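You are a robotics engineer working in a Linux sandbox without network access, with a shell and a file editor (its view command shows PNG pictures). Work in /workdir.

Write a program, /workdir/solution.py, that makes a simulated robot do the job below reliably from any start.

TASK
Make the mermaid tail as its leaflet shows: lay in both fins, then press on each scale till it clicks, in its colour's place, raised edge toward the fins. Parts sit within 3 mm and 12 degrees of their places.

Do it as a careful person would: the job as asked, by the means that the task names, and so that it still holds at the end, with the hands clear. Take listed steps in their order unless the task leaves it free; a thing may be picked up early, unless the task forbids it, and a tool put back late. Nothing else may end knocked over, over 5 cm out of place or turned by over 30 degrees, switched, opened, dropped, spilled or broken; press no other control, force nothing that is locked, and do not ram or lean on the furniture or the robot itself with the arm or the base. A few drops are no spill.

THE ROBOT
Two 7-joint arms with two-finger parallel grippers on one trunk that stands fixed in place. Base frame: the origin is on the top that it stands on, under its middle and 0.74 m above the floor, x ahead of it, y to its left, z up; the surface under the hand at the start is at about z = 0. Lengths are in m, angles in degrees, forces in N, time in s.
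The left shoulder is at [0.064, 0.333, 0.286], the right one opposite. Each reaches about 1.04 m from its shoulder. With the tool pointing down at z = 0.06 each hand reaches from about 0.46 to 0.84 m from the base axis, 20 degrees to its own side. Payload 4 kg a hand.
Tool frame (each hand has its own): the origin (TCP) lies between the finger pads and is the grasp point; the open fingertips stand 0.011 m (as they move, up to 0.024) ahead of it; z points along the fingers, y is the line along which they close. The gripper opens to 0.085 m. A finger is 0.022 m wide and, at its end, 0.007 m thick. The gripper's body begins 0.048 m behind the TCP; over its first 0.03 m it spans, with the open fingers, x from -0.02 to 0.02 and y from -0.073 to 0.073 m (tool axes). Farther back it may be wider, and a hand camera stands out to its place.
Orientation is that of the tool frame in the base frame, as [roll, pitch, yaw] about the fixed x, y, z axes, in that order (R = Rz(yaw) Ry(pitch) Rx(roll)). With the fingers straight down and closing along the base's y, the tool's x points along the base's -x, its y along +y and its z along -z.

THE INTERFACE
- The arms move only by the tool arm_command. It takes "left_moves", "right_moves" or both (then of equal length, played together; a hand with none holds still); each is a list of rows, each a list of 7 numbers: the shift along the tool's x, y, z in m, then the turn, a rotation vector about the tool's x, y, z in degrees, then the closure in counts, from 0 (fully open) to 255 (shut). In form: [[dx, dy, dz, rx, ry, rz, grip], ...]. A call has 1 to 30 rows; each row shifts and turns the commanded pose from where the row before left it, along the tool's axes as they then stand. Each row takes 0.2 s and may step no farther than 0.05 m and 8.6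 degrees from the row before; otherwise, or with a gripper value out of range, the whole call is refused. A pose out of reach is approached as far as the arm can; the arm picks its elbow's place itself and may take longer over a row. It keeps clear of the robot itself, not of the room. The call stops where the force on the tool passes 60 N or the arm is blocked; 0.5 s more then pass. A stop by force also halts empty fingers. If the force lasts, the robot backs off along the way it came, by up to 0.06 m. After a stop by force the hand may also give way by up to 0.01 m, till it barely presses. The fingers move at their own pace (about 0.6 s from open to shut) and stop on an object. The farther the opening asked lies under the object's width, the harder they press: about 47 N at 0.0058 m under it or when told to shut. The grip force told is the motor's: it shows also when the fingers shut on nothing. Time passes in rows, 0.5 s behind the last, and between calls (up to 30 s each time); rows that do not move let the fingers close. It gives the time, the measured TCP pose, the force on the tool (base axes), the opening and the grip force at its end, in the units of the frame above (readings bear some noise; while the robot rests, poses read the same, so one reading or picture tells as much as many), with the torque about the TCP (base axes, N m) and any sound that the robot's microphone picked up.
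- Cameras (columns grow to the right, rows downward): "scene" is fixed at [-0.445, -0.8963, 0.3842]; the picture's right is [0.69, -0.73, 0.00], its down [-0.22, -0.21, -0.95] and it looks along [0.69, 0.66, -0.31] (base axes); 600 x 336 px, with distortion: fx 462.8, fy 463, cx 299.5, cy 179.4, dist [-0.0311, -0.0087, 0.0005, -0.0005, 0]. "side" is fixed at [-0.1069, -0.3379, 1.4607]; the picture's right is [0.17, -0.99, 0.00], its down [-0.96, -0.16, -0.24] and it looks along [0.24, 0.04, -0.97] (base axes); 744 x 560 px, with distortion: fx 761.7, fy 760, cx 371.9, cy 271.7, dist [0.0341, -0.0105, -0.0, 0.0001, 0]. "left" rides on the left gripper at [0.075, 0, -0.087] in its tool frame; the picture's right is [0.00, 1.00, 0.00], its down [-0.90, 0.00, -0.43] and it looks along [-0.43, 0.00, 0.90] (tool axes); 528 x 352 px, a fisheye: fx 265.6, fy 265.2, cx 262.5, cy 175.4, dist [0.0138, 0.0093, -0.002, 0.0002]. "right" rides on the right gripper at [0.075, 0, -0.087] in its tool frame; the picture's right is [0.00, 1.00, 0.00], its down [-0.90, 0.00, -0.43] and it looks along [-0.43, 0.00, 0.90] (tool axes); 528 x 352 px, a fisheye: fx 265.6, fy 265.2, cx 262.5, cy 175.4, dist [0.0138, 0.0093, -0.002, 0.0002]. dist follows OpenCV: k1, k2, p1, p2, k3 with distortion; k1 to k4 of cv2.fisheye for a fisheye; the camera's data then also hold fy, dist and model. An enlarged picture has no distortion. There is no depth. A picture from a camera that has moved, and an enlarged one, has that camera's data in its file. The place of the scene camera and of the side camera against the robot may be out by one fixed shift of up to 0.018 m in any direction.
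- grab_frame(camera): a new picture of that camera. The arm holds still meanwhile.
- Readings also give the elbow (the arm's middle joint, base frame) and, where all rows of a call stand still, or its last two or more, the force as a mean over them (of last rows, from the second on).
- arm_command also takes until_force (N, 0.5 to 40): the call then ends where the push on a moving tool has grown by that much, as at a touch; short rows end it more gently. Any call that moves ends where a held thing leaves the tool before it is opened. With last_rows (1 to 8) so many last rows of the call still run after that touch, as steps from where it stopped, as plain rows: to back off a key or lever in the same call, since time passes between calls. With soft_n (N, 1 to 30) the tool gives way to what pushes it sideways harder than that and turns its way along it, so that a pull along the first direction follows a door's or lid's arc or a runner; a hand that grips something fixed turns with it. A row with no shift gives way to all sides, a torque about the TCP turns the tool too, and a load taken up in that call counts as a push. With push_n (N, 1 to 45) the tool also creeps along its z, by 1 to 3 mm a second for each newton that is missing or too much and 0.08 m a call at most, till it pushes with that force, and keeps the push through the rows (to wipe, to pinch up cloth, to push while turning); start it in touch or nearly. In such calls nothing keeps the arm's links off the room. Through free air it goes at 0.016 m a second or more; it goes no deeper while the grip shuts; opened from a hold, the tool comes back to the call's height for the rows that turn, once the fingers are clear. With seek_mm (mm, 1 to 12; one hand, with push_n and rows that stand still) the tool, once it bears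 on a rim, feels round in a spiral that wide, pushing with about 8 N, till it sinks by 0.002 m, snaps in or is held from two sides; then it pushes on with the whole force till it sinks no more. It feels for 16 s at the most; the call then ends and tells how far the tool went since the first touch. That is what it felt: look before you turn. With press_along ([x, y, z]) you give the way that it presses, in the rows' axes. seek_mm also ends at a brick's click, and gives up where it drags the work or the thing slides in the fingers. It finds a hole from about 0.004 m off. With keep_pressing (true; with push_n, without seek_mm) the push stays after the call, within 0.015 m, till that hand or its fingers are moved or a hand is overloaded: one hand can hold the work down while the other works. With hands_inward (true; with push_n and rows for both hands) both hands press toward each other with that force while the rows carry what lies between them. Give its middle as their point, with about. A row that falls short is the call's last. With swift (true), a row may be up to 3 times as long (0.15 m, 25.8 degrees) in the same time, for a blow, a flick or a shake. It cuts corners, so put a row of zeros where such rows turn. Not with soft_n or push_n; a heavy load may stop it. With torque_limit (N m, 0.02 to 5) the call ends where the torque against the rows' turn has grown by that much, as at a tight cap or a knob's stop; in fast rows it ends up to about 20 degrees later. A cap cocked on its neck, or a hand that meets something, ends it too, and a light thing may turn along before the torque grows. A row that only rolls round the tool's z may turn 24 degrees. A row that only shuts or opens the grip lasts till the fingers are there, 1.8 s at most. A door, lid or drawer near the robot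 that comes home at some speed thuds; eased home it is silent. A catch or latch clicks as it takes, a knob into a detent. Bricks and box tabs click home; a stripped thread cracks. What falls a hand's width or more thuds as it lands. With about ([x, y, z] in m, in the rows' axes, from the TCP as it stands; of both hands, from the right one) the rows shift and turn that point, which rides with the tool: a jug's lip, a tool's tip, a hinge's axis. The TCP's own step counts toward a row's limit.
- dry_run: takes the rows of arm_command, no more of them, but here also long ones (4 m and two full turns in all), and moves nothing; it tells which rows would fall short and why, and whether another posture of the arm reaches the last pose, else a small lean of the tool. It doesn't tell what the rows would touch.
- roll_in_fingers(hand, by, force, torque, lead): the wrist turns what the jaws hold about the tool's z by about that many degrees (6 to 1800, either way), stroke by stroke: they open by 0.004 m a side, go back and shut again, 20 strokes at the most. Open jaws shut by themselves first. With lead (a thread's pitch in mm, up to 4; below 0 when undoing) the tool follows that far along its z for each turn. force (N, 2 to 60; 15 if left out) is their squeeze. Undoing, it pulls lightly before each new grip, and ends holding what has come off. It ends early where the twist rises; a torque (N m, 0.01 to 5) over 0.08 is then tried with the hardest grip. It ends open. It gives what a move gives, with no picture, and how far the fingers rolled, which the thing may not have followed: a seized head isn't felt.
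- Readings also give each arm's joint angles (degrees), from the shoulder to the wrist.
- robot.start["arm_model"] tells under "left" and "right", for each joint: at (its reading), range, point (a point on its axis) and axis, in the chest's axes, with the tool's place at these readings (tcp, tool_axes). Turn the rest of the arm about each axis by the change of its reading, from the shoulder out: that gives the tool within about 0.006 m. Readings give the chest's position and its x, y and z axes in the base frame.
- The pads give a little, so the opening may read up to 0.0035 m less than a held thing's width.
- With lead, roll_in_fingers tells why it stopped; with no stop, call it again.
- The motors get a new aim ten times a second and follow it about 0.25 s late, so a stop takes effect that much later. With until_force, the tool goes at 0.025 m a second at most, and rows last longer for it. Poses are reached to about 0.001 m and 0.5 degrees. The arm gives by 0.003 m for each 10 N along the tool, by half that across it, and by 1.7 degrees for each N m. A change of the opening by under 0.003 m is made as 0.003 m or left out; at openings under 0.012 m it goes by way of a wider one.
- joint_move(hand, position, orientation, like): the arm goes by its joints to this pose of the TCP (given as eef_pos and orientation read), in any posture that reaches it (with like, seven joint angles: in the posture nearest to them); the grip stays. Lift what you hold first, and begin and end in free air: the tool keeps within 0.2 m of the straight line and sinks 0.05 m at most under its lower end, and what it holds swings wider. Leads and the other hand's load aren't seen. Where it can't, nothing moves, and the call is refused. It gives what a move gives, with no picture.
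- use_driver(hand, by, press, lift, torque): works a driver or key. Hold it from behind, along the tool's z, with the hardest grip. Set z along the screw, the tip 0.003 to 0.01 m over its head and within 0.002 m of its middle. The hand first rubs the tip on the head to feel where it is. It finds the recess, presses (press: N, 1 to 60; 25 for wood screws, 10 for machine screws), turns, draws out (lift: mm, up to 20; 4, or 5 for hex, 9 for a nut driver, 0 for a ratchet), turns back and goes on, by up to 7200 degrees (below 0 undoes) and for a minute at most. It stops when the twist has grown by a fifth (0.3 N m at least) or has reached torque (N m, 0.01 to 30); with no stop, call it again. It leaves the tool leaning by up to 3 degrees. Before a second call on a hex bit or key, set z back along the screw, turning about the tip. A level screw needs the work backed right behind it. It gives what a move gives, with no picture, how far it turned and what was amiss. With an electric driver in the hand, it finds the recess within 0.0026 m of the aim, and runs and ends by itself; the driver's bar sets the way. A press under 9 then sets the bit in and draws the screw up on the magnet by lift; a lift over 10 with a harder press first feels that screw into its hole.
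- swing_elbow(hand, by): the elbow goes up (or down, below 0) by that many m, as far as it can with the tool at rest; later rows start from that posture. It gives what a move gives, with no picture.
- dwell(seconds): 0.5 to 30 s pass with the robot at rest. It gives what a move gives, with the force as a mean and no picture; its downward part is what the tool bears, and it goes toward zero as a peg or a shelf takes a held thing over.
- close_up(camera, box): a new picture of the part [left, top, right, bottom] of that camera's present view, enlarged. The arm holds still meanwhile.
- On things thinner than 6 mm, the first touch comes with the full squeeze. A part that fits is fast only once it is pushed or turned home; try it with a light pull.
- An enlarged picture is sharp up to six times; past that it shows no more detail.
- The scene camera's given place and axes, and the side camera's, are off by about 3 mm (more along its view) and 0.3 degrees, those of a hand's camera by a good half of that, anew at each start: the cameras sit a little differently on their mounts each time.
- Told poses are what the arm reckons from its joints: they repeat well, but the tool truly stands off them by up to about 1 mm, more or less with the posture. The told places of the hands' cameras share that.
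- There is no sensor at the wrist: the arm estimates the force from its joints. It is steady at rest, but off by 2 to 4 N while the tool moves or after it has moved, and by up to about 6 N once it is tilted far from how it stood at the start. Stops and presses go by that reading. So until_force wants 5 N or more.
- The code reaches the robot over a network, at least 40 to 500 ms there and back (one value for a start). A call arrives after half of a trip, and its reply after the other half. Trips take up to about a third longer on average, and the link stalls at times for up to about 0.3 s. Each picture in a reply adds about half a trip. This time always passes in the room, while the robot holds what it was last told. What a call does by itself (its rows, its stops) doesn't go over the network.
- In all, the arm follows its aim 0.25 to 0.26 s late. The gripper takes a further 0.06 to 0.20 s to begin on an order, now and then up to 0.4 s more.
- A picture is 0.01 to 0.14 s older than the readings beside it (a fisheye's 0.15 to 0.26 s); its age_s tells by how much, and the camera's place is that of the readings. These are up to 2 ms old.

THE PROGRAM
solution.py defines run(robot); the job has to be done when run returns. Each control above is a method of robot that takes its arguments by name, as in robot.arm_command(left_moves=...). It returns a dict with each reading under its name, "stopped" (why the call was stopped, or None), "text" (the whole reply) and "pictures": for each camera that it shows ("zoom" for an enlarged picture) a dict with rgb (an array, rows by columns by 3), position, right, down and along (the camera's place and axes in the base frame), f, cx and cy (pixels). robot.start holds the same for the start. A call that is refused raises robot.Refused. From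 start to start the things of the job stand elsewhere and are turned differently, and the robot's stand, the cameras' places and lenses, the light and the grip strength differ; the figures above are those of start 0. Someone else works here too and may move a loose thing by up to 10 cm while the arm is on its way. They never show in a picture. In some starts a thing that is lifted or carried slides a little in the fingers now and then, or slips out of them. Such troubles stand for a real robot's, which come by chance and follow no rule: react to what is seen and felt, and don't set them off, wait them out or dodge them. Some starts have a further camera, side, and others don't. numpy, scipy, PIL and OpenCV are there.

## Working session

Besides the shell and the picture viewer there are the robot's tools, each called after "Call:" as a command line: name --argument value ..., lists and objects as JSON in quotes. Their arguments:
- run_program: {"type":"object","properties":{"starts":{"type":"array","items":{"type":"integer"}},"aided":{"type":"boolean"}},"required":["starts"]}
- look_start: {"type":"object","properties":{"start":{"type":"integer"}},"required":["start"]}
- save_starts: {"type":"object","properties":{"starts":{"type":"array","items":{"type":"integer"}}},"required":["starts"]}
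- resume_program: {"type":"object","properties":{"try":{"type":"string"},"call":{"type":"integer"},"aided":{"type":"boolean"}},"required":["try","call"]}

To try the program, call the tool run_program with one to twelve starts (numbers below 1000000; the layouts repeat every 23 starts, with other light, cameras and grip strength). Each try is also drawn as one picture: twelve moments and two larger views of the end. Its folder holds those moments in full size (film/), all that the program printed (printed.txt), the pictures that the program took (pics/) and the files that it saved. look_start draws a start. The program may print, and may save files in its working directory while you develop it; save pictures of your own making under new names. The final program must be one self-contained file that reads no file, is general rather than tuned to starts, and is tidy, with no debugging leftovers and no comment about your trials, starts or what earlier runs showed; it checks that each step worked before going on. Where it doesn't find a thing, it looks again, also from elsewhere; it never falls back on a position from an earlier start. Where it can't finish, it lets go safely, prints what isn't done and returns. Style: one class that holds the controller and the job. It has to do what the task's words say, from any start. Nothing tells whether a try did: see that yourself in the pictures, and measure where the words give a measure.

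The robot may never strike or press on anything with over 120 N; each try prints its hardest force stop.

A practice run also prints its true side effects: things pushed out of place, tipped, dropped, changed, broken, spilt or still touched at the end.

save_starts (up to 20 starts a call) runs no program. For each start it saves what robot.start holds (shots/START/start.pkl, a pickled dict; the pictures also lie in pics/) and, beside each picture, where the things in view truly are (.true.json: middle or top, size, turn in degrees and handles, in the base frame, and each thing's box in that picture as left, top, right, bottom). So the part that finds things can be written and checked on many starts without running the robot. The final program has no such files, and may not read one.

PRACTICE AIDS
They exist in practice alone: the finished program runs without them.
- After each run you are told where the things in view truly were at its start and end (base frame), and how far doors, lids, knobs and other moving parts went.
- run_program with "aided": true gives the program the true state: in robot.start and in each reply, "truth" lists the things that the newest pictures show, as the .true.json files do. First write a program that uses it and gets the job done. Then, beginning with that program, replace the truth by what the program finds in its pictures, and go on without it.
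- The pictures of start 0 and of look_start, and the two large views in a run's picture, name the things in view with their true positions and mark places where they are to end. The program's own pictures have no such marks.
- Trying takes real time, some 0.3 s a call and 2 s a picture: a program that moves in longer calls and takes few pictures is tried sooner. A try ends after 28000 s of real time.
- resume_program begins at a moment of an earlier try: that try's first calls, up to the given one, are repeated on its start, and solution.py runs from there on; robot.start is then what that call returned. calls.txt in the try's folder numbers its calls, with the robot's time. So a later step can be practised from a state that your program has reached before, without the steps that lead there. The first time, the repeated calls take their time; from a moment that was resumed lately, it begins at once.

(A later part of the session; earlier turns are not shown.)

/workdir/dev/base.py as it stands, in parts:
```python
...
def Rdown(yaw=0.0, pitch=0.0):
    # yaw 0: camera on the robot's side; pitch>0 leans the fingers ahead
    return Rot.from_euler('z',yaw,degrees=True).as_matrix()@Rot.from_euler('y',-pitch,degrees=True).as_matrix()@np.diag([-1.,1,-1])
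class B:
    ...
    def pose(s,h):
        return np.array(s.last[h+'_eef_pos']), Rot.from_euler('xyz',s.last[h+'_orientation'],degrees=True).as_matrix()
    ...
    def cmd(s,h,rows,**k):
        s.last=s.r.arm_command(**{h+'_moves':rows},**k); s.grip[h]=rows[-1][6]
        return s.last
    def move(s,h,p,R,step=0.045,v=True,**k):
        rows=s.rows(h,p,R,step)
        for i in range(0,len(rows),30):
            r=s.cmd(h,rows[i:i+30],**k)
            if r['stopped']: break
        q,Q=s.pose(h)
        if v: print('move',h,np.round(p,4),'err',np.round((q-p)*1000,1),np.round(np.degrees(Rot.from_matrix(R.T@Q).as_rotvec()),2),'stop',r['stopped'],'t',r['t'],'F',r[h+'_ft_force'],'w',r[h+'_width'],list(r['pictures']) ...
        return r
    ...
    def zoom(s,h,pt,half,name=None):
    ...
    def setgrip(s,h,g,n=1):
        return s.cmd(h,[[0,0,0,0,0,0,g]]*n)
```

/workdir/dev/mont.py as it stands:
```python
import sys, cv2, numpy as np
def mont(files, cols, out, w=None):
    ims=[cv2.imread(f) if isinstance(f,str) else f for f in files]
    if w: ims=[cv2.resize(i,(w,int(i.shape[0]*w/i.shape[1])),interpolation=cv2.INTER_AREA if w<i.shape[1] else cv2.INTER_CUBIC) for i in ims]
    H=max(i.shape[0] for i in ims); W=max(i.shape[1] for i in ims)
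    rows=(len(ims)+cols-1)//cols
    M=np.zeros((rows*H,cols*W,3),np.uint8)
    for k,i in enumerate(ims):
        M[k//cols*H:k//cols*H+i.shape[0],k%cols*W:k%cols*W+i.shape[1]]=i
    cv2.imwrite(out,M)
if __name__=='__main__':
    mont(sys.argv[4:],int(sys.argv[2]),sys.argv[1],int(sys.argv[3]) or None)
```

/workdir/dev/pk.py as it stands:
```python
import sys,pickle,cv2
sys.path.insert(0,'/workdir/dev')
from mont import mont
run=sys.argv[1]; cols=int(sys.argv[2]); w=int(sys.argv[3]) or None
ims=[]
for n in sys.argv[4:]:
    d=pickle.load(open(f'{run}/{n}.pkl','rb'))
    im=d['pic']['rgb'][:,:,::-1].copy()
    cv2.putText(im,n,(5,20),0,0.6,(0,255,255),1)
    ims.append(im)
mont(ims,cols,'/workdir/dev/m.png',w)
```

```bash
cd /workdir && cat >> dev/base.py <<'EOF'
    def jm(s,h,p,R,**k):
        e=Rot.from_matrix(R).as_euler('xyz',degrees=True)
        r=s.r.joint_move(hand=h,position=[float(x) for x in p],orientation=[float(x) for x in e],**k); s.last=r
        return r
    def show(s,h,tag=''):
        r=s.last
        extra={k:v for k,v in r.items() if not any(k.startswith(a) for a in ('left','right','chest','pictures','text','truth','arm_model'))}
        print(tag,r[h+'_eef_pos'],r[h+'_orientation'],'F',r[h+'_ft_force'],'w',r[h+'_width'],r[h+'_finger_force'],extra)
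def Rz(a): return Rot.from_euler('z',a,degrees=True).as_matrix()
def Ry(a): return Rot.from_euler('y',a,degrees=True).as_matrix()
def Rx(a): return Rot.from_euler('x',a,degrees=True).as_matrix()
EOF
cat > dev/e4.py <<'EOF'
def run(robot):
    b=B(robot); h='left'
    b.move('right',[0.36,-0.45,0.30],Rdown(0))
    def grasp(hub,yaw,side):
        R=Rz(yaw)@Ry(-14); n=R[:,2]; y=R[:,0]*side
        G=np.c_[np.cross(y,-n),y,-n]
        return np.array(hub)+Rz(yaw)@[-0.001,0,0.0111]+n*(0.0218-0.002),G
    def rel(d,**k):
        p,R=b.pose(h)
        n=max(1,int(np.ceil(np.linalg.norm(d)/k.pop('step',0.04))))
        return b.cmd(h,[[*[float(x) for x in R.T@np.array(d)/n],0,0,0,b.grip[h]]]*n,**k)
    def peg(i,j):
        return np.array([0.3055,-0.006,0.014])+Rz(-92)@[0.04-i*0.034,j*0.047,0]
    def tr(c):
        t=min((t for t in robot.grab_frame(camera=h)['truth']),key=lambda t:np.linalg.norm(np.array(t['centre'])-c)); print('   truth',t)
    for k,(c,yaw,side,pg,off) in enumerate([([0.334,0.48,0],133,1,(0,0),0.0),([0.46,0.021,0],54,1,(1,0.5),0.0),([0.214,0.277,0.012],70,1,(1,-0.5),0.0025)]):
        hub=np.array(c)+Rz(yaw)@[0.001,0,0]
        p,G=grasp(hub,yaw,side)
        b.setgrip(h,75)
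        b.jm(h,p+[0,0,0.10],G); b.jm(h,p+[0,0,0.03],G); b.zoom(h,hub+[0,0,0.01],0.04,f'p{k}')
        rel([0,0,-0.03],step=0.01); b.show(h,'down')
        b.setgrip(h,140); b.show(h,'grip')
        rel([0,0,0.10]); b.show(h,'up')
        q,Q=b.pose(h); b.zoom(h,q+Q[:,2]*0.02,0.035,f'h{k}')
        P=peg(*pg); p,G=grasp(P+[off,0,0],-92,-side)
        try: b.jm(h,p+[0,0,0.10],G)
        except robot.Refused as e: print(e)
        p,G=grasp(P+[off,0,0],-92,side)
        b.jm(h,p+[0,0,0.10],G); b.jm(h,p+[0,0,0.03],G); print('target',p); b.show(h,'hover')
        b.zoom(h,P+[0,0,0.02],0.05,f'v{k}')
        rel([0,0,-0.021],step=0.01); b.show(h,'near')
        for i in range(12):
            r=rel([0,0,-0.001]); b.show(h,'step')
            if r[h+'_ft_force'][2]>12 or r[h+'_ft_force'][2]<-12: break
        tr(P)
        q,Q=b.pose(h)
        r=b.cmd(h,[[0,0,0,0,0,0,b.grip[h]]]*3,push_n=30,seek_mm=4,press_along=[float(x) for x in Q.T@[0,0,-1]]); b.show(h,'seek'); print(r['text'])
        tr(P)
        b.zoom(h,P+[0,0,0.01],0.05,f'w{k}')
        b.setgrip(h,85); b.show(h,'open')
        rel([0,0,0.10]); tr(P)
        b.zoom(h,P+[0,0,0.01],0.05,f'x{k}')
EOF
cat dev/base.py dev/e4.py > solution.py
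```

```text
(no output)
```

Call:
run_program --starts '[3]' --aided true

```text
start 3: the program crashed; ended at 119 s after 70 calls; force stops 0; side effects: none; picture: runs/007_start3/film.png
truly, at the start (base frame, m): tail form middle [0.305, -0.006, 0.01], turned -92.0 degrees; tail fin middle [0.483, 0.132, 0.005], turned -103.0 degrees; tail fin middle [0.475, -0.058, 0.005], turned -78.0 degrees; purple tail scale middle [0.323, 0.357, 0.022], turned 55.0 degrees; pink tail scale middle [0.442, -0.348, 0.01], turned 85.0 degrees; pink tail scale middle [0.153, 0.039, 0.01], turned -121.0 degrees; purple tail scale middle [0.143, 0.244, 0.01], turned -90.0 degrees; pink tail scale middle [0.494, -0.226, 0.01], turned 97.0 degrees; white tail scale middle [0.324, -0.23, 0.022], turned -141.0 degrees; pink tail scale middle [0.379, -0.489, 0.01], turned 66.0 degrees; purple tail scale middle [0.167, -0.366, 0.01], turned -169.0 degrees; pink tail scale middle [0.214, 0.277, 0.022], turned 70.0 degrees; pink tail scale middle [0.334, 0.48, 0.01], turned 133.0 degrees; purple tail scale middle [0.318, -0.328, 0.022], turned -150.0 degrees; white tail scale middle [0.166, -0.47, 0.01], turned 69.0 degrees; pink tail scale middle [0.46, 0.021, 0.01], turned 54.0 degrees
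truly, at the end (base frame, m): tail form middle [0.303, -0.002, 0.01], turned -92.0 degrees; tail fin middle [0.483, 0.132, 0.005], turned -103.0 degrees; tail fin middle [0.475, -0.058, 0.005], turned -78.0 degrees; purple tail scale middle [0.323, 0.357, 0.022], turned 55.0 degrees; pink tail scale middle [0.442, -0.348, 0.01], turned 85.0 degrees; pink tail scale middle [0.153, 0.039, 0.01], turned -121.0 degrees; purple tail scale middle [0.143, 0.244, 0.01], turned -90.0 degrees; pink tail scale middle [0.494, -0.226, 0.01], turned 97.0 degrees; white tail scale middle [0.324, -0.23, 0.022], turned -141.0 degrees; pink tail scale middle [0.379, -0.489, 0.01], turned 66.0 degrees; purple tail scale middle [0.167, -0.366, 0.01], turned -169.0 degrees; pink tail scale middle [0.214, 0.277, 0.022], turned 70.0 degrees; pink tail scale middle [0.302, -0.041, 0.024], turned -92.0 degrees; purple tail scale middle [0.318, -0.328, 0.022], turned -150.0 degrees; white tail scale middle [0.166, -0.47, 0.01], turned 69.0 degrees; pink tail scale middle [0.326, -0.007, 0.024], turned -90.0 degrees
 't': 89.4}
   truth {'name': 'pink tail scale', 'centre': [0.328, -0.012, 0.024], 'size': [0.049, 0.044, 0.019], 'yaw': -92.0, 'tilt': 1, 'foot_top_z': [0.014, 0.034]}
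seek [0.3257, -0.0025, 0.0438] [165.0, -0.8, -0.1] F [4.7, -0.2, 10.2] w 0.05 46.5 {'stopped': None, 't': 106.5, 'the left tool went since the first touch': [-0.0028, 0.0048, -0.0004]}
t: 106.5
left_eef_pos: [0.3257, -0.0025, 0.0438]
left_orientation: [165.0, -0.8, -0.1]
left_ft_force: [4.7, -0.2, 10.2]
left_mean force: [0.97, 1.94, 7.49]
left_ft_torque: [-0.41, 0.19, 0.09]
left_width: 0.05
left_finger_force: 46.5
left_joint angles: [58.8, 35.7, 20.7, 122.7, -63.0, 25.3, 15.7]
left_elbow: [0.193, 0.1209, 0.6259]
right_eef_pos: [0.3591, -0.4492, 0.3]
right_orientation: [-180.0, 0.1, 179.9]
right_ft_force: [1.3, 0.0, 1.8]
right_mean force: [1.3, -0.02, 1.78]
right_ft_torque: [0.1, 0.16, 0.1]
right_width: 0.0852
right_finger_force: 0.2
right_joint angles: [-88.1, 22.0, -87.7, 103.3, 22.6, 76.8, 174.9]
right_elbow: [0.054, -0.482, 0.678]
left joints allow a turn about the tool's z of: [290.0, -200.0]
the left tool went since the first touch: [-0.0028, 0.0048, -0.0004]
chest position: [0.0001, -0.0, 0.2858]
chest axes: [[1.0, 0.0, 0.0001], [0.0, 1.0, 0.0], [-0.0001, 0.0, 1.0]]
   truth {'name': 'pink tail scale', 'centre': [0.326, -0.007, 0.024], 'size': [0.049, 0.044, 0.019], 'yaw': -90.0, 'tilt': 0, 'foot_top_z': [0.014, 0.034]}
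open [0.3258, -0.0024, 0.0437] [165.0, -0.8, -0.1] F [2.2, 1.1, -0.8] w 0.0572 0.1 {'stopped': None, 't': 108.7}
   truth {'name': 'pink tail scale', 'centre': [0.326, -0.007, 0.024], 'size': [0.049, 0.044, 0.019], 'yaw': -90.0, 'tilt': 0, 'foot_top_z': [0.014, 0.033]}
Traceback (most recent call last):
  File "solution.py", line 85, in run
    b.jm(h,p+[0,0,0.10],G); b.jm(h,p+[0,0,0.03],G); b.zoom(h,hub+[0,0,0.01],0.04,f'p{k}')
                            ~~~~^^^^^^^^^^^^^^^^^^
  File "solution.py", line 57, in jm
    r=s.r.joint_move(hand=h,position=[float(x) for x in p],orientation=[float(x) for x in e],**k); s.last=r
Refused: it found no way there; nothing moved
```

```bash
cd /workdir; grep -v -E "^(left|right|chest)" runs/007_start3/printed.txt | cut -c1-220; cat runs/007_start3/calls.txt | tr '\n' ';';  python3 dev/pk.py runs/007_start3 5 320 p0 h0 v0 w0 x0 p1 h1 v1 w1 x1
```

```text
move right [ 0.36 -0.45  0.3 ] err [-1.  -0.1 -0.3] [-0.1 -0.2  0.1] stop None t 3.9 F [1.0, 0.1, 1.6] w 0.0852 []
down [0.3366, 0.4762, 0.03] [166.0, -0.2, -137.2] F [1.0, -0.9, -0.7] w 0.0604 0.0 {'stopped': None, 't': 10.6}
grip [0.3371, 0.4765, 0.0303] [166.1, -0.2, -137.2] F [1.0, 0.2, 0.0] w 0.05 46.3 {'stopped': None, 't': 12.1}
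up [0.3367, 0.4762, 0.1308] [166.1, -0.1, -137.2] F [0.7, 1.2, -0.2] w 0.05 46.7 {'stopped': None, 't': 13.3}
target [ 0.30430609 -0.04018911  0.04431186]
hover [0.3048, -0.0403, 0.074] [166.1, 0.0, -2.3] F [2.1, -0.5, 1.2] w 0.05 46.0 {'stopped': None, 't': 25.2}
near [0.3046, -0.0401, 0.0532] [166.1, 0.0, -1.9] F [1.2, 0.3, 1.0] w 0.05 46.2 {'stopped': None, 't': 26.8}
step [0.3044, -0.0403, 0.0523] [166.1, 0.0, -1.9] F [1.0, 0.7, -0.1] w 0.05 46.2 {'stopped': None, 't': 27.7}
step [0.3042, -0.0399, 0.0511] [166.1, 0.0, -1.9] F [1.3, 0.3, 0.5] w 0.05 45.9 {'stopped': None, 't': 28.5}
step [0.3042, -0.0401, 0.05] [166.1, 0.0, -1.9] F [0.9, 0.6, -0.7] w 0.05 46.0 {'stopped': None, 't': 29.4}
step [0.3042, -0.0401, 0.0489] [166.1, 0.0, -1.9] F [0.3, 0.5, 0.3] w 0.05 46.2 {'stopped': None, 't': 30.3}
step [0.3043, -0.04, 0.0481] [166.1, 0.0, -1.9] F [1.0, 0.5, 0.8] w 0.05 46.4 {'stopped': None, 't': 31.1}
step [0.3043, -0.0402, 0.0466] [166.2, 0.0, -1.9] F [1.5, 1.5, 0.3] w 0.05 46.4 {'stopped': None, 't': 32.0}
step [0.3043, -0.0402, 0.0455] [166.1, 0.0, -1.9] F [1.9, -0.1, 0.2] w 0.05 46.0 {'stopped': None, 't': 32.9}
step [0.3041, -0.0402, 0.0457] [166.1, 0.0, -1.9] F [1.8, -0.1, 0.2] w 0.05 46.3 {'stopped': None, 't': 33.8}
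step [0.3043, -0.0402, 0.0447] [166.1, 0.0, -1.9] F [0.8, 0.5, 0.5] w 0.05 46.5 {'stopped': None, 't': 34.6}
step [0.3044, -0.0404, 0.0445] [166.1, 0.0, -1.9] F [1.0, 1.5, 2.9] w 0.05 46.1 {'stopped': None, 't': 35.6}
step [0.3044, -0.0404, 0.0444] [166.0, 0.0, -1.9] F [0.6, 2.0, 5.0] w 0.05 46.5 {'stopped': None, 't': 36.4}
step [0.3044, -0.0404, 0.0444] [166.0, -0.1, -1.9] F [0.3, 2.6, 7.3] w 0.05 45.8 {'stopped': None, 't': 37.3}
   truth {'name': 'pink tail scale', 'centre': [0.304, -0.045, 0.024], 'size': [0.049, 0.044, 0.019], 'yaw': -92.0, 'tilt': 0, 'foot_top_z': [0.014, 0.034]}
seek [0.3039, -0.0405, 0.0442] [165.9, -0.8, -1.9] F [2.0, 1.2, -0.4] w 0.05 46.3 {'stopped': 'stopped in row 3 (left hand): it sank and bears again, or is held from two sides; the commanded pose is now the measured one'
t: 45.8
the left tool went since the first touch: [-0.0005, -0.0001, -0.0002]
stopped in row 3 (left hand): it sank and bears again, or is held from two sides; the commanded pose is now the measured one
   truth {'name': 'pink tail scale', 'centre': [0.304, -0.045, 0.024], 'size': [0.049, 0.044, 0.019], 'yaw': -92.0, 'tilt': 0, 'foot_top_z': [0.014, 0.034]}
open [0.3039, -0.0407, 0.0442] [165.8, -0.9, -2.0] F [1.9, 1.0, -1.2] w 0.0572 0.0 {'stopped': None, 't': 47.8}
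   truth {'name': 'pink tail scale', 'centre': [0.304, -0.045, 0.024], 'size': [0.049, 0.044, 0.019], 'yaw': -92.0, 'tilt': 0, 'foot_top_z': [0.014, 0.033]}
down [0.4565, 0.017, 0.0298] [165.8, -0.1, 144.1] F [0.0, 1.1, 0.4] w 0.06 0.1 {'stopped': None, 't': 63.5}
grip [0.4566, 0.017, 0.0303] [165.8, -0.1, 144.1] F [0.0, 1.0, 0.9] w 0.05 46.4 {'stopped': None, 't': 64.7}
up [0.457, 0.0178, 0.1306] [165.9, -0.1, 144.1] F [1.2, 2.1, -0.9] w 0.05 47.2 {'stopped': None, 't': 66.0}
target [ 0.32897836 -0.00702996  0.04431186]
hover [0.3286, -0.0071, 0.0737] [166.0, 0.1, -1.9] F [1.2, 1.5, 0.3] w 0.05 46.6 {'stopped': None, 't': 77.3}
near [0.3284, -0.0067, 0.0526] [166.0, 0.1, -1.9] F [0.9, 1.1, 1.1] w 0.05 47.1 {'stopped': None, 't': 79.0}
step [0.3284, -0.0071, 0.0518] [166.0, 0.0, -1.9] F [0.6, 0.6, 0.4] w 0.05 46.7 {'stopped': None, 't': 79.9}
step [0.3286, -0.0073, 0.0505] [166.0, 0.0, -1.9] F [0.7, 1.2, 0.2] w 0.05 46.7 {'stopped': None, 't': 80.7}
step [0.3286, -0.0072, 0.0507] [166.0, 0.0, -1.9] F [0.7, 1.1, 0.2] w 0.05 46.7 {'stopped': None, 't': 81.6}
step [0.3286, -0.0069, 0.0496] [166.0, 0.0, -1.9] F [1.9, 1.3, -0.5] w 0.05 47.0 {'stopped': None, 't': 82.5}
step [0.3286, -0.0073, 0.0484] [166.0, 0.0, -1.9] F [1.9, 1.6, -0.3] w 0.05 46.6 {'stopped': None, 't': 83.3}
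step [0.3287, -0.0074, 0.0472] [166.0, 0.0, -1.9] F [1.3, 1.3, -0.5] w 0.05 47.1 {'stopped': None, 't': 84.2}
step [0.3288, -0.0072, 0.0463] [166.0, 0.0, -1.9] F [0.4, 1.1, 0.6] w 0.05 47.0 {'stopped': None, 't': 85.1}
step [0.3285, -0.0072, 0.0452] [166.0, 0.0, -1.9] F [0.6, 0.9, 0.3] w 0.05 46.8 {'stopped': None, 't': 85.9}
step [0.3285, -0.0073, 0.0443] [166.0, 0.1, -1.9] F [-0.7, 0.6, 0.2] w 0.05 47.1 {'stopped': None, 't': 86.8}
step [0.3286, -0.0073, 0.0442] [165.9, 0.0, -1.9] F [-0.8, 1.1, 2.2] w 0.05 46.4 {'stopped': None, 't': 87.7}
step [0.3286, -0.0073, 0.0442] [165.8, 0.1, -1.9] F [-1.3, 1.7, 4.5] w 0.05 46.7 {'stopped': None, 't': 88.5}
step [0.3286, -0.0073, 0.0442] [165.8, 0.1, -1.9] F [-1.7, 2.3, 6.8] w 0.05 46.8 {'stopped': None, 't': 89.4}
   truth {'name': 'pink tail scale', 'centre': [0.328, -0.012, 0.024], 'size': [0.049, 0.044, 0.019], 'yaw': -92.0, 'tilt': 1, 'foot_top_z': [0.014, 0.034]}
seek [0.3257, -0.0025, 0.0438] [165.0, -0.8, -0.1] F [4.7, -0.2, 10.2] w 0.05 46.5 {'stopped': None, 't': 106.5, 'the left tool went since the first touch': [-0.0028, 0.0048, -0.0004]}
t: 106.5
the left tool went since the first touch: [-0.0028, 0.0048, -0.0004]
   truth {'name': 'pink tail scale', 'centre': [0.326, -0.007, 0.024], 'size': [0.049, 0.044, 0.019], 'yaw': -90.0, 'tilt': 0, 'foot_top_z': [0.014, 0.034]}
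open [0.3258, -0.0024, 0.0437] [165.0, -0.8, -0.1] F [2.2, 1.1, -0.8] w 0.0572 0.1 {'stopped': None, 't': 108.7}
   truth {'name': 'pink tail scale', 'centre': [0.326, -0.007, 0.024], 'size': [0.049, 0.044, 0.019], 'yaw': -90.0, 'tilt': 0, 'foot_top_z': [0.014, 0.033]}
Traceback (most recent call last):
  File "solution.py", line 85, in run
    b.jm(h,p+[0,0,0.10],G); b.jm(h,p+[0,0,0.03],G); b.zoom(h,hub+[0,0,0.01],0.04,f'p{k}')
                            ~~~~^^^^^^^^^^^^^^^^^^
  File "solution.py", line 57, in jm
    r=s.r.joint_move(hand=h,position=[float(x) for x in p],orientation=[float(x) for x in e],**k); s.last=r
Refused: it found no way there; nothing moved
1 3.9 s arm_command;2 5.2 s arm_command;3 7.4 s joint_move;4 9.1 s joint_move;5 9.2 s close_up;6 10.6 s arm_command;7 12.1 s arm_command;8 13.3 s arm_command;9 13.5 s close_up;10 16.7 s joint_move;11 23.8 s joint_move;12 25.2 s joint_move;13 25.4 s close_up;14 26.8 s arm_command;15 27.7 s arm_command;16 28.5 s arm_command;17 29.4 s arm_command;18 30.3 s arm_command;19 31.1 s arm_command;20 32.0 s arm_command;21 32.9 s arm_command;22 33.8 s arm_command;23 34.6 s arm_command;24 35.6 s arm_command;25 36.4 s arm_command;26 37.3 s arm_command;27 37.5 s grab_frame;28 45.8 s arm_command;29 45.9 s grab_frame;30 46.1 s close_up;31 47.8 s arm_command;32 49.2 s arm_command;33 49.4 s grab_frame;34 49.6 s close_up;35 51.1 s arm_command;36 60.6 s joint_move;37 62.0 s joint_move;38 62.1 s close_up;39 63.5 s arm_command;40 64.7 s arm_command;41 66.0 s arm_command;42 66.2 s close_up;43 68.8 s joint_move;44 75.8 s joint_move;45 77.3 s joint_move;46 77.5 s close_up;47 79.0 s arm_command;48 79.9 s arm_command;49 80.7 s arm_command;50 81.6 s arm_command;51 82.5 s arm_command;52 83.3 s arm_command;53 84.2 s arm_command;54 85.1 s arm_command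;55 85.9 s arm_command;56 86.8 s arm_command;57 87.7 s arm_command;58 88.5 s arm_command;59 89.4 s arm_command;60 89.5 s grab_frame;61 106.5 s arm_command;62 106.7 s grab_frame;63 107.0 s close_up;64 108.7 s arm_command;65 110.2 s arm_command;66 110.3 s grab_frame;67 110.6 s close_up;68 112.0 s arm_command;69 119.0 s joint_move;
```

View /workdir/dev/m.png

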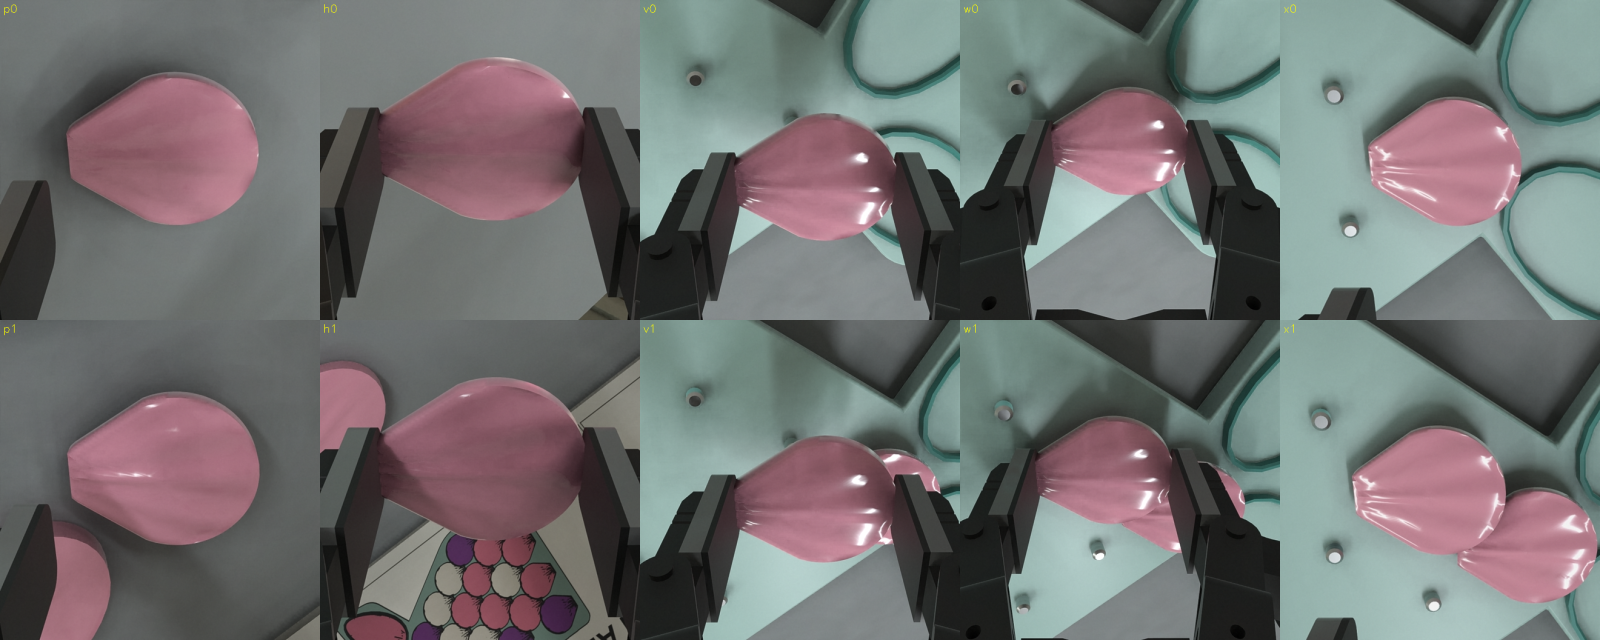

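```bash
cd /workdir && grep -i -n -E "sound|click|heard|mic" runs/007_start3/printed.txt | head; sed -n 18,48p runs/007_start3/printed.txt | cut -c1-400
cat > dev/e5.py <<'EOF'
def run(robot):
    b=B(robot); h='left'; b.grip[h]=140
    def rel(d,**k):
        p,R=b.pose(h)
        n=max(1,int(np.ceil(np.linalg.norm(d)/k.pop('step',0.04))))
        return b.cmd(h,[[*[float(x) for x in R.T@np.array(d)/n],0,0,0,b.grip[h]]]*n,**k)
    def tr(c):
        t=min((t for t in robot.grab_frame(camera=h)['truth']),key=lambda t:np.linalg.norm(np.array(t['centre'])-c)); print('   truth',t)
    P=np.array([0.304,-0.045,0.024])
    print(robot.start['text'])
    for i in range(16):
        r=rel([0,0,-0.001]); b.show(h,'step')
        if r[h+'_ft_force'][2]>45 or r['stopped']: break
    print(r['text'])
    tr(P)
    b.zoom(h,P,0.04,'w0')
    for i in range(16):
        r=rel([0,0,0.002]); b.show(h,'step')
        if r[h+'_ft_force'][2]<-8 or r['stopped']: break
    tr(P)
EOF
cat dev/base.py dev/e5.py > solution.py
```

```text
step [0.3044, -0.0404, 0.0444] [166.0, 0.0, -1.9] F [0.6, 2.0, 5.0] w 0.05 46.5 {'stopped': None, 't': 36.4}
step [0.3044, -0.0404, 0.0444] [166.0, -0.1, -1.9] F [0.3, 2.6, 7.3] w 0.05 45.8 {'stopped': None, 't': 37.3}
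   truth {'name': 'pink tail scale', 'centre': [0.304, -0.045, 0.024], 'size': [0.049, 0.044, 0.019], 'yaw': -92.0, 'tilt': 0, 'foot_top_z': [0.014, 0.034]}
seek [0.3039, -0.0405, 0.0442] [165.9, -0.8, -1.9] F [2.0, 1.2, -0.4] w 0.05 46.3 {'stopped': 'stopped in row 3 (left hand): it sank and bears again, or is held from two sides; the commanded pose is now the measured one', 't': 45.8, 'the left tool went since the first touch': [-0.0005, -0.0001, -0.0002], 'stopped in row 3 (left hand)': 'it sank and bears again, or is held from two sides; the comma
t: 45.8
left_eef_pos: [0.3039, -0.0405, 0.0442]
left_orientation: [165.9, -0.8, -1.9]
left_ft_force: [2.0, 1.2, -0.4]
left_mean force: [0.49, 1.65, 8.69]
left_ft_torque: [-0.16, 0.2, -0.14]
left_width: 0.05
left_finger_force: 46.3
left_joint angles: [50.0, 35.7, -0.5, 118.7, -30.7, 16.6, -19.6]
left_elbow: [0.222, 0.1449, 0.6281]
right_eef_pos: [0.3591, -0.4493, 0.3]
right_orientation: [-180.0, 0.1, 179.9]
right_ft_force: [1.2, -0.1, 1.9]
right_mean force: [1.22, -0.08, 1.85]
right_ft_torque: [0.11, 0.17, 0.1]
right_width: 0.0852
right_finger_force: 0.1
right_joint angles: [-88.1, 21.9, -87.7, 103.3, 22.6, 76.8, 175.0]
right_elbow: [0.0541, -0.482, 0.679]
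left joints allow a turn about the tool's z of: [290.0, -190.0]
the left tool went since the first touch: [-0.0005, -0.0001, -0.0002]
chest position: [0.0001, -0.0, 0.2858]
chest axes: [[1.0, 0.0, 0.0], [0.0, 1.0, 0.0], [0.0, 0.0, 1.0]]
stopped in row 3 (left hand): it sank and bears again, or is held from two sides; the commanded pose is now the measured one
   truth {'name': 'pink tail scale', 'centre': [0.304, -0.045, 0.024], 'size': [0.049, 0.044, 0.019], 'yaw': -92.0, 'tilt': 0, 'foot_top_z': [0.014, 0.034]}
open [0.3039, -0.0407, 0.0442] [165.8, -0.9, -2.0] F [1.9, 1.0, -1.2] w 0.0572 0.0 {'stopped': None, 't': 47.8}
   truth {'name': 'pink tail scale', 'centre': [0.304, -0.045, 0.024], 'size': [0.049, 0.044, 0.019], 'yaw': -92.0, 'tilt': 0, 'foot_top_z': [0.014, 0.033]}
```

Call:
resume_program --try "007_start3" --call 26 --aided true

```text
start 3: the program ran to its end; ended at 66 s after 35 calls; force stops 0; side effects: tail scale is still touched; picture: runs/008_start3/film.png
truly, at the start (base frame, m): tail form middle [0.305, -0.006, 0.01], turned -92.0 degrees; tail fin middle [0.483, 0.132, 0.005], turned -103.0 degrees; tail fin middle [0.475, -0.058, 0.005], turned -78.0 degrees; purple tail scale middle [0.323, 0.357, 0.022], turned 55.0 degrees; pink tail scale middle [0.442, -0.348, 0.01], turned 85.0 degrees; pink tail scale middle [0.153, 0.039, 0.01], turned -121.0 degrees; purple tail scale middle [0.143, 0.244, 0.01], turned -90.0 degrees; pink tail scale middle [0.494, -0.226, 0.01], turned 97.0 degrees; white tail scale middle [0.324, -0.23, 0.022], turned -141.0 degrees; pink tail scale middle [0.379, -0.489, 0.01], turned 66.0 degrees; purple tail scale middle [0.167, -0.366, 0.01], turned -169.0 degrees; pink tail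 scale middle [0.214, 0.277, 0.022], turned 70.0 degrees; pink tail scale middle [0.334, 0.48, 0.01], turned 133.0 degrees; purple tail scale middle [0.318, -0.328, 0.022], turned -150.0 degrees; white tail scale middle [0.166, -0.47, 0.01], turned 69.0 degrees; pink tail scale middle [0.46, 0.021, 0.01], turned 54.0 degrees
truly, at the end (base frame, m): tail form middle [0.305, -0.006, 0.01], turned -92.0 degrees; tail fin middle [0.483, 0.132, 0.005], turned -103.0 degrees; tail fin middle [0.475, -0.058, 0.005], turned -78.0 degrees; purple tail scale middle [0.323, 0.357, 0.022], turned 55.0 degrees; pink tail scale middle [0.442, -0.348, 0.01], turned 85.0 degrees; pink tail scale middle [0.153, 0.039, 0.01], turned -121.0 degrees; purple tail scale middle [0.143, 0.244, 0.01], turned -90.0 degrees; pink tail scale middle [0.494, -0.226, 0.01], turned 97.0 degrees; white tail scale middle [0.324, -0.23, 0.022], turned -141.0 degrees; pink tail scale middle [0.379, -0.489, 0.01], turned 66.0 degrees; purple tail scale middle [0.167, -0.366, 0.01], turned -169.0 degrees; pink tail scale middle [0.214, 0.277, 0.022], turned 70.0 degrees; pink tail scale middle [0.304, -0.046, 0.039], turned -92.0 degrees; purple tail scale middle [0.318, -0.328, 0.022], turned -150.0 degrees; white tail scale middle [0.166, -0.47, 0.01], turned 69.0 degrees; pink tail scale middle [0.46, 0.021, 0.01], turned 54.0 degrees
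t_orientation: [-180.0, 0.1, 179.9]
right_ft_force: [1.2, -0.2, 1.9]
right_ft_torque: [0.12, 0.17, 0.1]
right_width: 0.0852
right_finger_force: 0.1
right_joint angles: [-88.1, 21.9, -87.7, 103.3, 22.6, 76.8, 175.0]
right_elbow: [0.0541, -0.4821, 0.679]
left joints allow a turn about the tool's z of: [290.0, -190.0]
chest position: [-0.0, -0.0, 0.2858]
chest axes: [[1.0, 0.0, 0.0004], [0.0, 1.0, 0.0], [-0.0004, 0.0, 1.0]]
   truth {'name': 'pink tail scale', 'centre': [0.304, -0.045, 0.024], 'size': [0.049, 0.044, 0.019], 'yaw': -92.0, 'tilt': 0, 'foot_top_z': [0.014, 0.033]}
step [0.3047, -0.0412, 0.0419] [165.7, -0.2, -1.9] F [-1.7, 9.9, 31.2] w 0.05 45.4 {'stopped': None, 't': 52.5}
step [0.3048, -0.0413, 0.0418] [166.1, 0.0, -2.0] F [-1.2, 4.9, 25.8] w 0.05 45.6 {'stopped': None, 't': 53.4}
step [0.3048, -0.0414, 0.0417] [166.3, 0.0, -2.0] F [-2.6, 6.3, 22.9] w 0.05 44.8 {'stopped': None, 't': 54.2}
step [0.3047, -0.0414, 0.0417] [166.3, 0.0, -1.9] F [0.0, 8.1, 24.6] w 0.05 44.6 {'stopped': None, 't': 55.1}
step [0.3048, -0.0414, 0.0417] [166.3, 0.0, -1.9] F [1.0, 4.2, 15.1] w 0.05 44.7 {'stopped': None, 't': 56.0}
step [0.3048, -0.0414, 0.0417] [166.3, 0.0, -1.9] F [0.9, 3.0, 9.3] w 0.05 44.7 {'stopped': None, 't': 56.8}
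step [0.3048, -0.0414, 0.0417] [166.4, 0.0, -1.9] F [1.3, 3.2, 6.7] w 0.05 44.6 {'stopped': None, 't': 57.7}
step [0.3047, -0.0414, 0.0417] [166.3, -0.1, -1.9] F [1.8, 2.3, 2.4] w 0.05 44.5 {'stopped': None, 't': 58.5}
step [0.3042, -0.0412, 0.0423] [166.2, 0.0, -1.8] F [2.0, 2.2, -1.5] w 0.05 44.2 {'stopped': None, 't': 59.4}
step [0.3044, -0.0413, 0.0444] [166.1, 0.0, -1.9] F [2.0, 1.5, -1.1] w 0.05 44.9 {'stopped': None, 't': 60.3}
step [0.3039, -0.0415, 0.0465] [166.1, 0.0, -1.9] F [0.4, 0.3, -0.8] w 0.05 44.1 {'stopped': None, 't': 61.2}
step [0.3038, -0.0416, 0.0484] [166.1, 0.0, -1.9] F [0.6, -0.1, -1.5] w 0.05 44.7 {'stopped': None, 't': 62.0}
step [0.304, -0.0418, 0.0504] [166.1, 0.0, -1.9] F [0.7, 1.0, -1.6] w 0.05 44.6 {'stopped': None, 't': 63.0}
step [0.3042, -0.0414, 0.0524] [166.1, 0.0, -1.9] F [1.2, 1.3, 0.3] w 0.05 44.9 {'stopped': None, 't': 63.8}
step [0.3041, -0.0415, 0.0544] [166.1, 0.0, -1.9] F [0.7, 0.6, -1.0] w 0.05 44.3 {'stopped': None, 't': 64.7}
step [0.3041, -0.0415, 0.0563] [166.1, 0.0, -1.9] F [0.7, 0.3, -0.7] w 0.05 44.5 {'stopped': None, 't': 65.6}
   truth {'name': 'pink tail scale', 'centre': [0.304, -0.046, 0.039], 'size': [0.049, 0.044, 0.019], 'yaw': -92.0, 'tilt': 0, 'foot_top_z': [0.029, 0.048]}
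```

```bash
cd /workdir && grep -v -E "^(left|right|chest)" runs/008_start3/printed.txt | cut -c1-220 | head -30; python3 dev/pk.py runs/008_start3 1 0 w0
```

```text
t: 37.3
step [0.3044, -0.0403, 0.0443] [166.0, -0.1, -1.9] F [0.0, 3.2, 9.4] w 0.05 46.4 {'stopped': None, 't': 38.2}
step [0.3046, -0.0405, 0.0443] [166.0, -0.1, -1.9] F [-0.7, 5.0, 12.1] w 0.05 46.5 {'stopped': None, 't': 39.0}
step [0.3045, -0.0405, 0.0443] [165.9, -0.1, -1.9] F [-0.6, 4.3, 12.7] w 0.05 46.3 {'stopped': None, 't': 39.9}
step [0.3045, -0.0405, 0.0443] [165.9, -0.1, -1.9] F [-0.8, 4.8, 14.8] w 0.05 46.5 {'stopped': None, 't': 40.7}
step [0.3046, -0.0405, 0.0443] [165.9, -0.1, -1.9] F [-1.4, 4.7, 17.1] w 0.05 46.2 {'stopped': None, 't': 41.6}
step [0.3045, -0.0405, 0.0443] [165.9, -0.1, -2.0] F [-1.9, 5.5, 21.0] w 0.05 46.2 {'stopped': None, 't': 42.4}
step [0.3045, -0.0405, 0.0443] [165.9, -0.1, -2.0] F [-2.2, 6.2, 23.1] w 0.05 46.4 {'stopped': None, 't': 43.3}
step [0.3045, -0.0406, 0.0443] [165.9, -0.2, -2.0] F [-2.3, 7.3, 24.4] w 0.05 46.5 {'stopped': None, 't': 44.2}
step [0.3045, -0.0406, 0.0442] [165.8, -0.2, -2.0] F [-2.3, 8.2, 26.0] w 0.05 46.3 {'stopped': None, 't': 45.0}
step [0.3045, -0.0406, 0.0441] [165.7, -0.1, -2.0] F [-3.2, 10.6, 29.3] w 0.05 46.6 {'stopped': None, 't': 45.9}
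step [0.3045, -0.0406, 0.0441] [165.7, -0.1, -2.0] F [-3.4, 10.9, 31.4] w 0.05 46.6 {'stopped': None, 't': 46.7}
step [0.3044, -0.0408, 0.0437] [165.7, -0.2, -2.0] F [-2.9, 11.4, 32.4] w 0.05 46.1 {'stopped': None, 't': 47.6}
step [0.3045, -0.041, 0.0425] [165.6, -0.2, -2.0] F [-2.9, 11.9, 33.1] w 0.05 45.1 {'stopped': None, 't': 48.5}
step [0.3045, -0.0411, 0.0421] [165.5, -0.3, -1.9] F [-2.3, 10.7, 33.5] w 0.05 45.3 {'stopped': None, 't': 49.3}
step [0.3047, -0.0411, 0.0421] [165.5, -0.3, -1.9] F [-2.3, 10.7, 33.6] w 0.05 45.9 {'stopped': None, 't': 50.2}
step [0.3047, -0.0411, 0.042] [165.6, -0.3, -1.9] F [-2.6, 11.3, 36.6] w 0.05 45.3 {'stopped': None, 't': 51.0}
t: 51.0
   truth {'name': 'pink tail scale', 'centre': [0.304, -0.045, 0.024], 'size': [0.049, 0.044, 0.019], 'yaw': -92.0, 'tilt': 0, 'foot_top_z': [0.014, 0.033]}
step [0.3047, -0.0412, 0.0419] [165.7, -0.2, -1.9] F [-1.7, 9.9, 31.2] w 0.05 45.4 {'stopped': None, 't': 52.5}
step [0.3048, -0.0413, 0.0418] [166.1, 0.0, -2.0] F [-1.2, 4.9, 25.8] w 0.05 45.6 {'stopped': None, 't': 53.4}
step [0.3048, -0.0414, 0.0417] [166.3, 0.0, -2.0] F [-2.6, 6.3, 22.9] w 0.05 44.8 {'stopped': None, 't': 54.2}
step [0.3047, -0.0414, 0.0417] [166.3, 0.0, -1.9] F [0.0, 8.1, 24.6] w 0.05 44.6 {'stopped': None, 't': 55.1}
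step [0.3048, -0.0414, 0.0417] [166.3, 0.0, -1.9] F [1.0, 4.2, 15.1] w 0.05 44.7 {'stopped': None, 't': 56.0}
step [0.3048, -0.0414, 0.0417] [166.3, 0.0, -1.9] F [0.9, 3.0, 9.3] w 0.05 44.7 {'stopped': None, 't': 56.8}
step [0.3048, -0.0414, 0.0417] [166.4, 0.0, -1.9] F [1.3, 3.2, 6.7] w 0.05 44.6 {'stopped': None, 't': 57.7}
step [0.3047, -0.0414, 0.0417] [166.3, -0.1, -1.9] F [1.8, 2.3, 2.4] w 0.05 44.5 {'stopped': None, 't': 58.5}
step [0.3042, -0.0412, 0.0423] [166.2, 0.0, -1.8] F [2.0, 2.2, -1.5] w 0.05 44.2 {'stopped': None, 't': 59.4}
step [0.3044, -0.0413, 0.0444] [166.1, 0.0, -1.9] F [2.0, 1.5, -1.1] w 0.05 44.9 {'stopped': None, 't': 60.3}
step [0.3039, -0.0415, 0.0465] [166.1, 0.0, -1.9] F [0.4, 0.3, -0.8] w 0.05 44.1 {'stopped': None, 't': 61.2}
```

```bash
cd /workdir && cat > dev/e6.py <<'EOF'
def run(robot):
    b=B(robot); h='left'; b.grip[h]=140
    def grasp(hub,yaw,side):
        R=Rz(yaw)@Ry(-14); n=R[:,2]; y=R[:,0]*side
        G=np.c_[np.cross(y,-n),y,-n]
        return np.array(hub)+Rz(yaw)@[-0.001,0,0.0111]+n*(0.0218-0.002),G
    def rel(d,**k):
        p,R=b.pose(h)
        n=max(1,int(np.ceil(np.linalg.norm(d)/k.pop('step',0.04))))
        return b.cmd(h,[[*[float(x) for x in R.T@np.array(d)/n],0,0,0,b.grip[h]]]*n,**k)
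    def peg(i,j):
        return np.array([0.3055,-0.006,0.014])+Rz(-92)@[0.04-i*0.034,j*0.047,0]
    def tr(c):
        t=min((t for t in robot.grab_frame(camera=h)['truth']),key=lambda t:np.linalg.norm(np.array(t['centre'])-c)); print('   truth',t)
    P=peg(2,0); p,G=grasp(P,-92,1)
    b.jm(h,p+[0,0,0.03],G)
    rel([0,0,-0.021],step=0.01); b.show(h,'near')
    for i in range(26):
        r=rel([0,0,-0.001]); b.show(h,'step')
        if r[h+'_ft_force'][2]>28 or r['stopped']: break
    tr(P)
    rel([0,0,0.014],step=0.003); b.show(h,'pull'); tr(P)
    b.setgrip(h,85); b.show(h,'open')
    rel([0,0,0.05]); tr(P)
    b.setgrip(h,255)
    b.jm(h,P+[0,0,0.024+0.015+0.01],Rdown(180))
    for i in range(26):
        r=rel([0,0,-0.002]); b.show(h,'step')
        if r[h+'_ft_force'][2]>48 or r['stopped']: break
    tr(P)
    b.zoom(h,P,0.04,'w0')
    rel([0,0,0.05]); tr(P)
EOF
cat dev/base.py dev/e6.py > solution.py
```

```text
(no output)
```

Call:
resume_program --try "007_start3" --call 11 --aided true

```text
start 3: the program ran to its end; ended at 68 s after 50 calls; force stops 0; side effects: none; picture: runs/009_start3/film.png
truly, at the start (base frame, m): tail form middle [0.305, -0.006, 0.01], turned -92.0 degrees; tail fin middle [0.483, 0.132, 0.005], turned -103.0 degrees; tail fin middle [0.475, -0.058, 0.005], turned -78.0 degrees; purple tail scale middle [0.323, 0.357, 0.022], turned 55.0 degrees; pink tail scale middle [0.442, -0.348, 0.01], turned 85.0 degrees; pink tail scale middle [0.153, 0.039, 0.01], turned -121.0 degrees; purple tail scale middle [0.143, 0.244, 0.01], turned -90.0 degrees; pink tail scale middle [0.494, -0.226, 0.01], turned 97.0 degrees; white tail scale middle [0.324, -0.23, 0.022], turned -141.0 degrees; pink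 tail scale middle [0.379, -0.489, 0.01], turned 66.0 degrees; purple tail scale middle [0.167, -0.366, 0.01], turned -169.0 degrees; pink tail scale middle [0.214, 0.277, 0.022], turned 70.0 degrees; pink tail scale middle [0.334, 0.48, 0.01], turned 133.0 degrees; purple tail scale middle [0.318, -0.328, 0.022], turned -150.0 degrees; white tail scale middle [0.166, -0.47, 0.01], turned 69.0 degrees; pink tail scale middle [0.46, 0.021, 0.01], turned 54.0 degrees
truly, at the end (base frame, m): tail form middle [0.305, -0.006, 0.01], turned -92.0 degrees; tail fin middle [0.483, 0.132, 0.005], turned -103.0 degrees; tail fin middle [0.475, -0.058, 0.005], turned -78.0 degrees; purple tail scale middle [0.323, 0.357, 0.022], turned 55.0 degrees; pink tail scale middle [0.442, -0.348, 0.01], turned 85.0 degrees; pink tail scale middle [0.153, 0.039, 0.01], turned -121.0 degrees; purple tail scale middle [0.143, 0.244, 0.01], turned -90.0 degrees; pink tail scale middle [0.494, -0.226, 0.01], turned 97.0 degrees; white tail scale middle [0.324, -0.23, 0.022], turned -141.0 degrees; pink tail scale middle [0.379, -0.489, 0.01], turned 66.0 degrees; purple tail scale middle [0.167, -0.366, 0.01], turned -169.0 degrees; pink tail scale middle [0.214, 0.277, 0.022], turned 70.0 degrees; pink tail scale middle [0.307, 0.023, 0.025], turned -92.0 degrees; purple tail scale middle [0.318, -0.328, 0.022], turned -150.0 degrees; white tail scale middle [0.166, -0.47, 0.01], turned 69.0 degrees; pink tail scale middle [0.46, 0.021, 0.01], turned 54.0 degrees
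ne, 't': 46.1}
   truth {'name': 'pink tail scale', 'centre': [0.306, 0.023, 0.026], 'size': [0.049, 0.044, 0.019], 'yaw': -92.0, 'tilt': 0, 'foot_top_z': [0.016, 0.036]}
open [0.3064, 0.0272, 0.0466] [166.0, 0.0, -1.9] F [1.0, 1.2, -1.1] w 0.0572 0.1 {'stopped': None, 't': 47.9}
   truth {'name': 'pink tail scale', 'centre': [0.306, 0.023, 0.025], 'size': [0.049, 0.044, 0.019], 'yaw': -92.0, 'tilt': 0, 'foot_top_z': [0.015, 0.035]}
step [0.3065, 0.0216, 0.0608] [180.0, -0.1, -0.1] F [0.3, -0.5, 0.4] w 0.0 37.6 {'stopped': None, 't': 53.4}
step [0.3068, 0.0218, 0.0587] [180.0, -0.1, -0.1] F [0.6, -0.8, 0.0] w 0.0 37.7 {'stopped': None, 't': 54.3}
step [0.3066, 0.0217, 0.0567] [180.0, -0.1, -0.1] F [0.7, 0.5, -0.1] w 0.0 37.7 {'stopped': None, 't': 55.2}
step [0.3068, 0.0216, 0.0559] [180.0, -0.2, -0.1] F [0.2, 0.7, 3.5] w 0.0 37.8 {'stopped': None, 't': 56.1}
step [0.3069, 0.0216, 0.0559] [179.8, -0.2, -0.1] F [-0.1, 0.5, 6.7] w 0.0 37.6 {'stopped': None, 't': 57.0}
step [0.3071, 0.0215, 0.0558] [179.7, -0.2, -0.1] F [-0.7, 1.3, 11.2] w 0.0 38.0 {'stopped': None, 't': 57.9}
step [0.3071, 0.0215, 0.0557] [179.7, -0.2, -0.1] F [-1.6, 2.5, 16.1] w 0.0 37.7 {'stopped': None, 't': 58.7}
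step [0.3071, 0.0215, 0.0556] [179.6, -0.2, -0.1] F [-2.3, 3.6, 20.7] w 0.0 37.6 {'stopped': None, 't': 59.6}
step [0.3072, 0.021, 0.0555] [179.6, -0.2, -0.1] F [-2.9, 4.0, 24.5] w 0.0 37.8 {'stopped': None, 't': 60.4}
step [0.3073, 0.0204, 0.0549] [179.5, -0.2, -0.1] F [-3.6, 3.5, 27.6] w 0.0 37.3 {'stopped': None, 't': 61.3}
step [0.3071, 0.02, 0.0547] [179.4, -0.2, -0.2] F [-3.8, 3.8, 29.4] w 0.0 38.0 {'stopped': None, 't': 62.2}
step [0.3071, 0.0195, 0.0545] [179.4, -0.2, -0.2] F [-4.4, 4.8, 34.1] w 0.0 37.1 {'stopped': None, 't': 63.0}
step [0.3071, 0.0196, 0.0544] [179.2, -0.2, -0.2] F [-4.5, 4.7, 38.2] w 0.0 37.5 {'stopped': None, 't': 63.9}
step [0.3071, 0.0196, 0.0544] [179.2, -0.2, -0.2] F [-5.3, 5.6, 42.8] w 0.0 36.8 {'stopped': None, 't': 64.8}
step [0.3071, 0.0196, 0.0544] [179.2, -0.2, -0.2] F [-5.9, 6.7, 47.5] w 0.0 36.8 {'stopped': None, 't': 65.6}
step [0.3071, 0.0196, 0.0544] [179.1, -0.2, -0.2] F [-6.6, 7.5, 52.1] w 0.0 36.8 {'stopped': None, 't': 66.5}
   truth {'name': 'pink tail scale', 'centre': [0.307, 0.022, 0.025], 'size': [0.049, 0.044, 0.019], 'yaw': -92.0, 'tilt': 9, 'foot_top_z': [0.011, 0.038]}
   truth {'name': 'pink tail scale', 'centre': [0.307, 0.023, 0.025], 'size': [0.049, 0.044, 0.019], 'yaw': -92.0, 'tilt': 0, 'foot_top_z': [0.015, 0.035]}
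```

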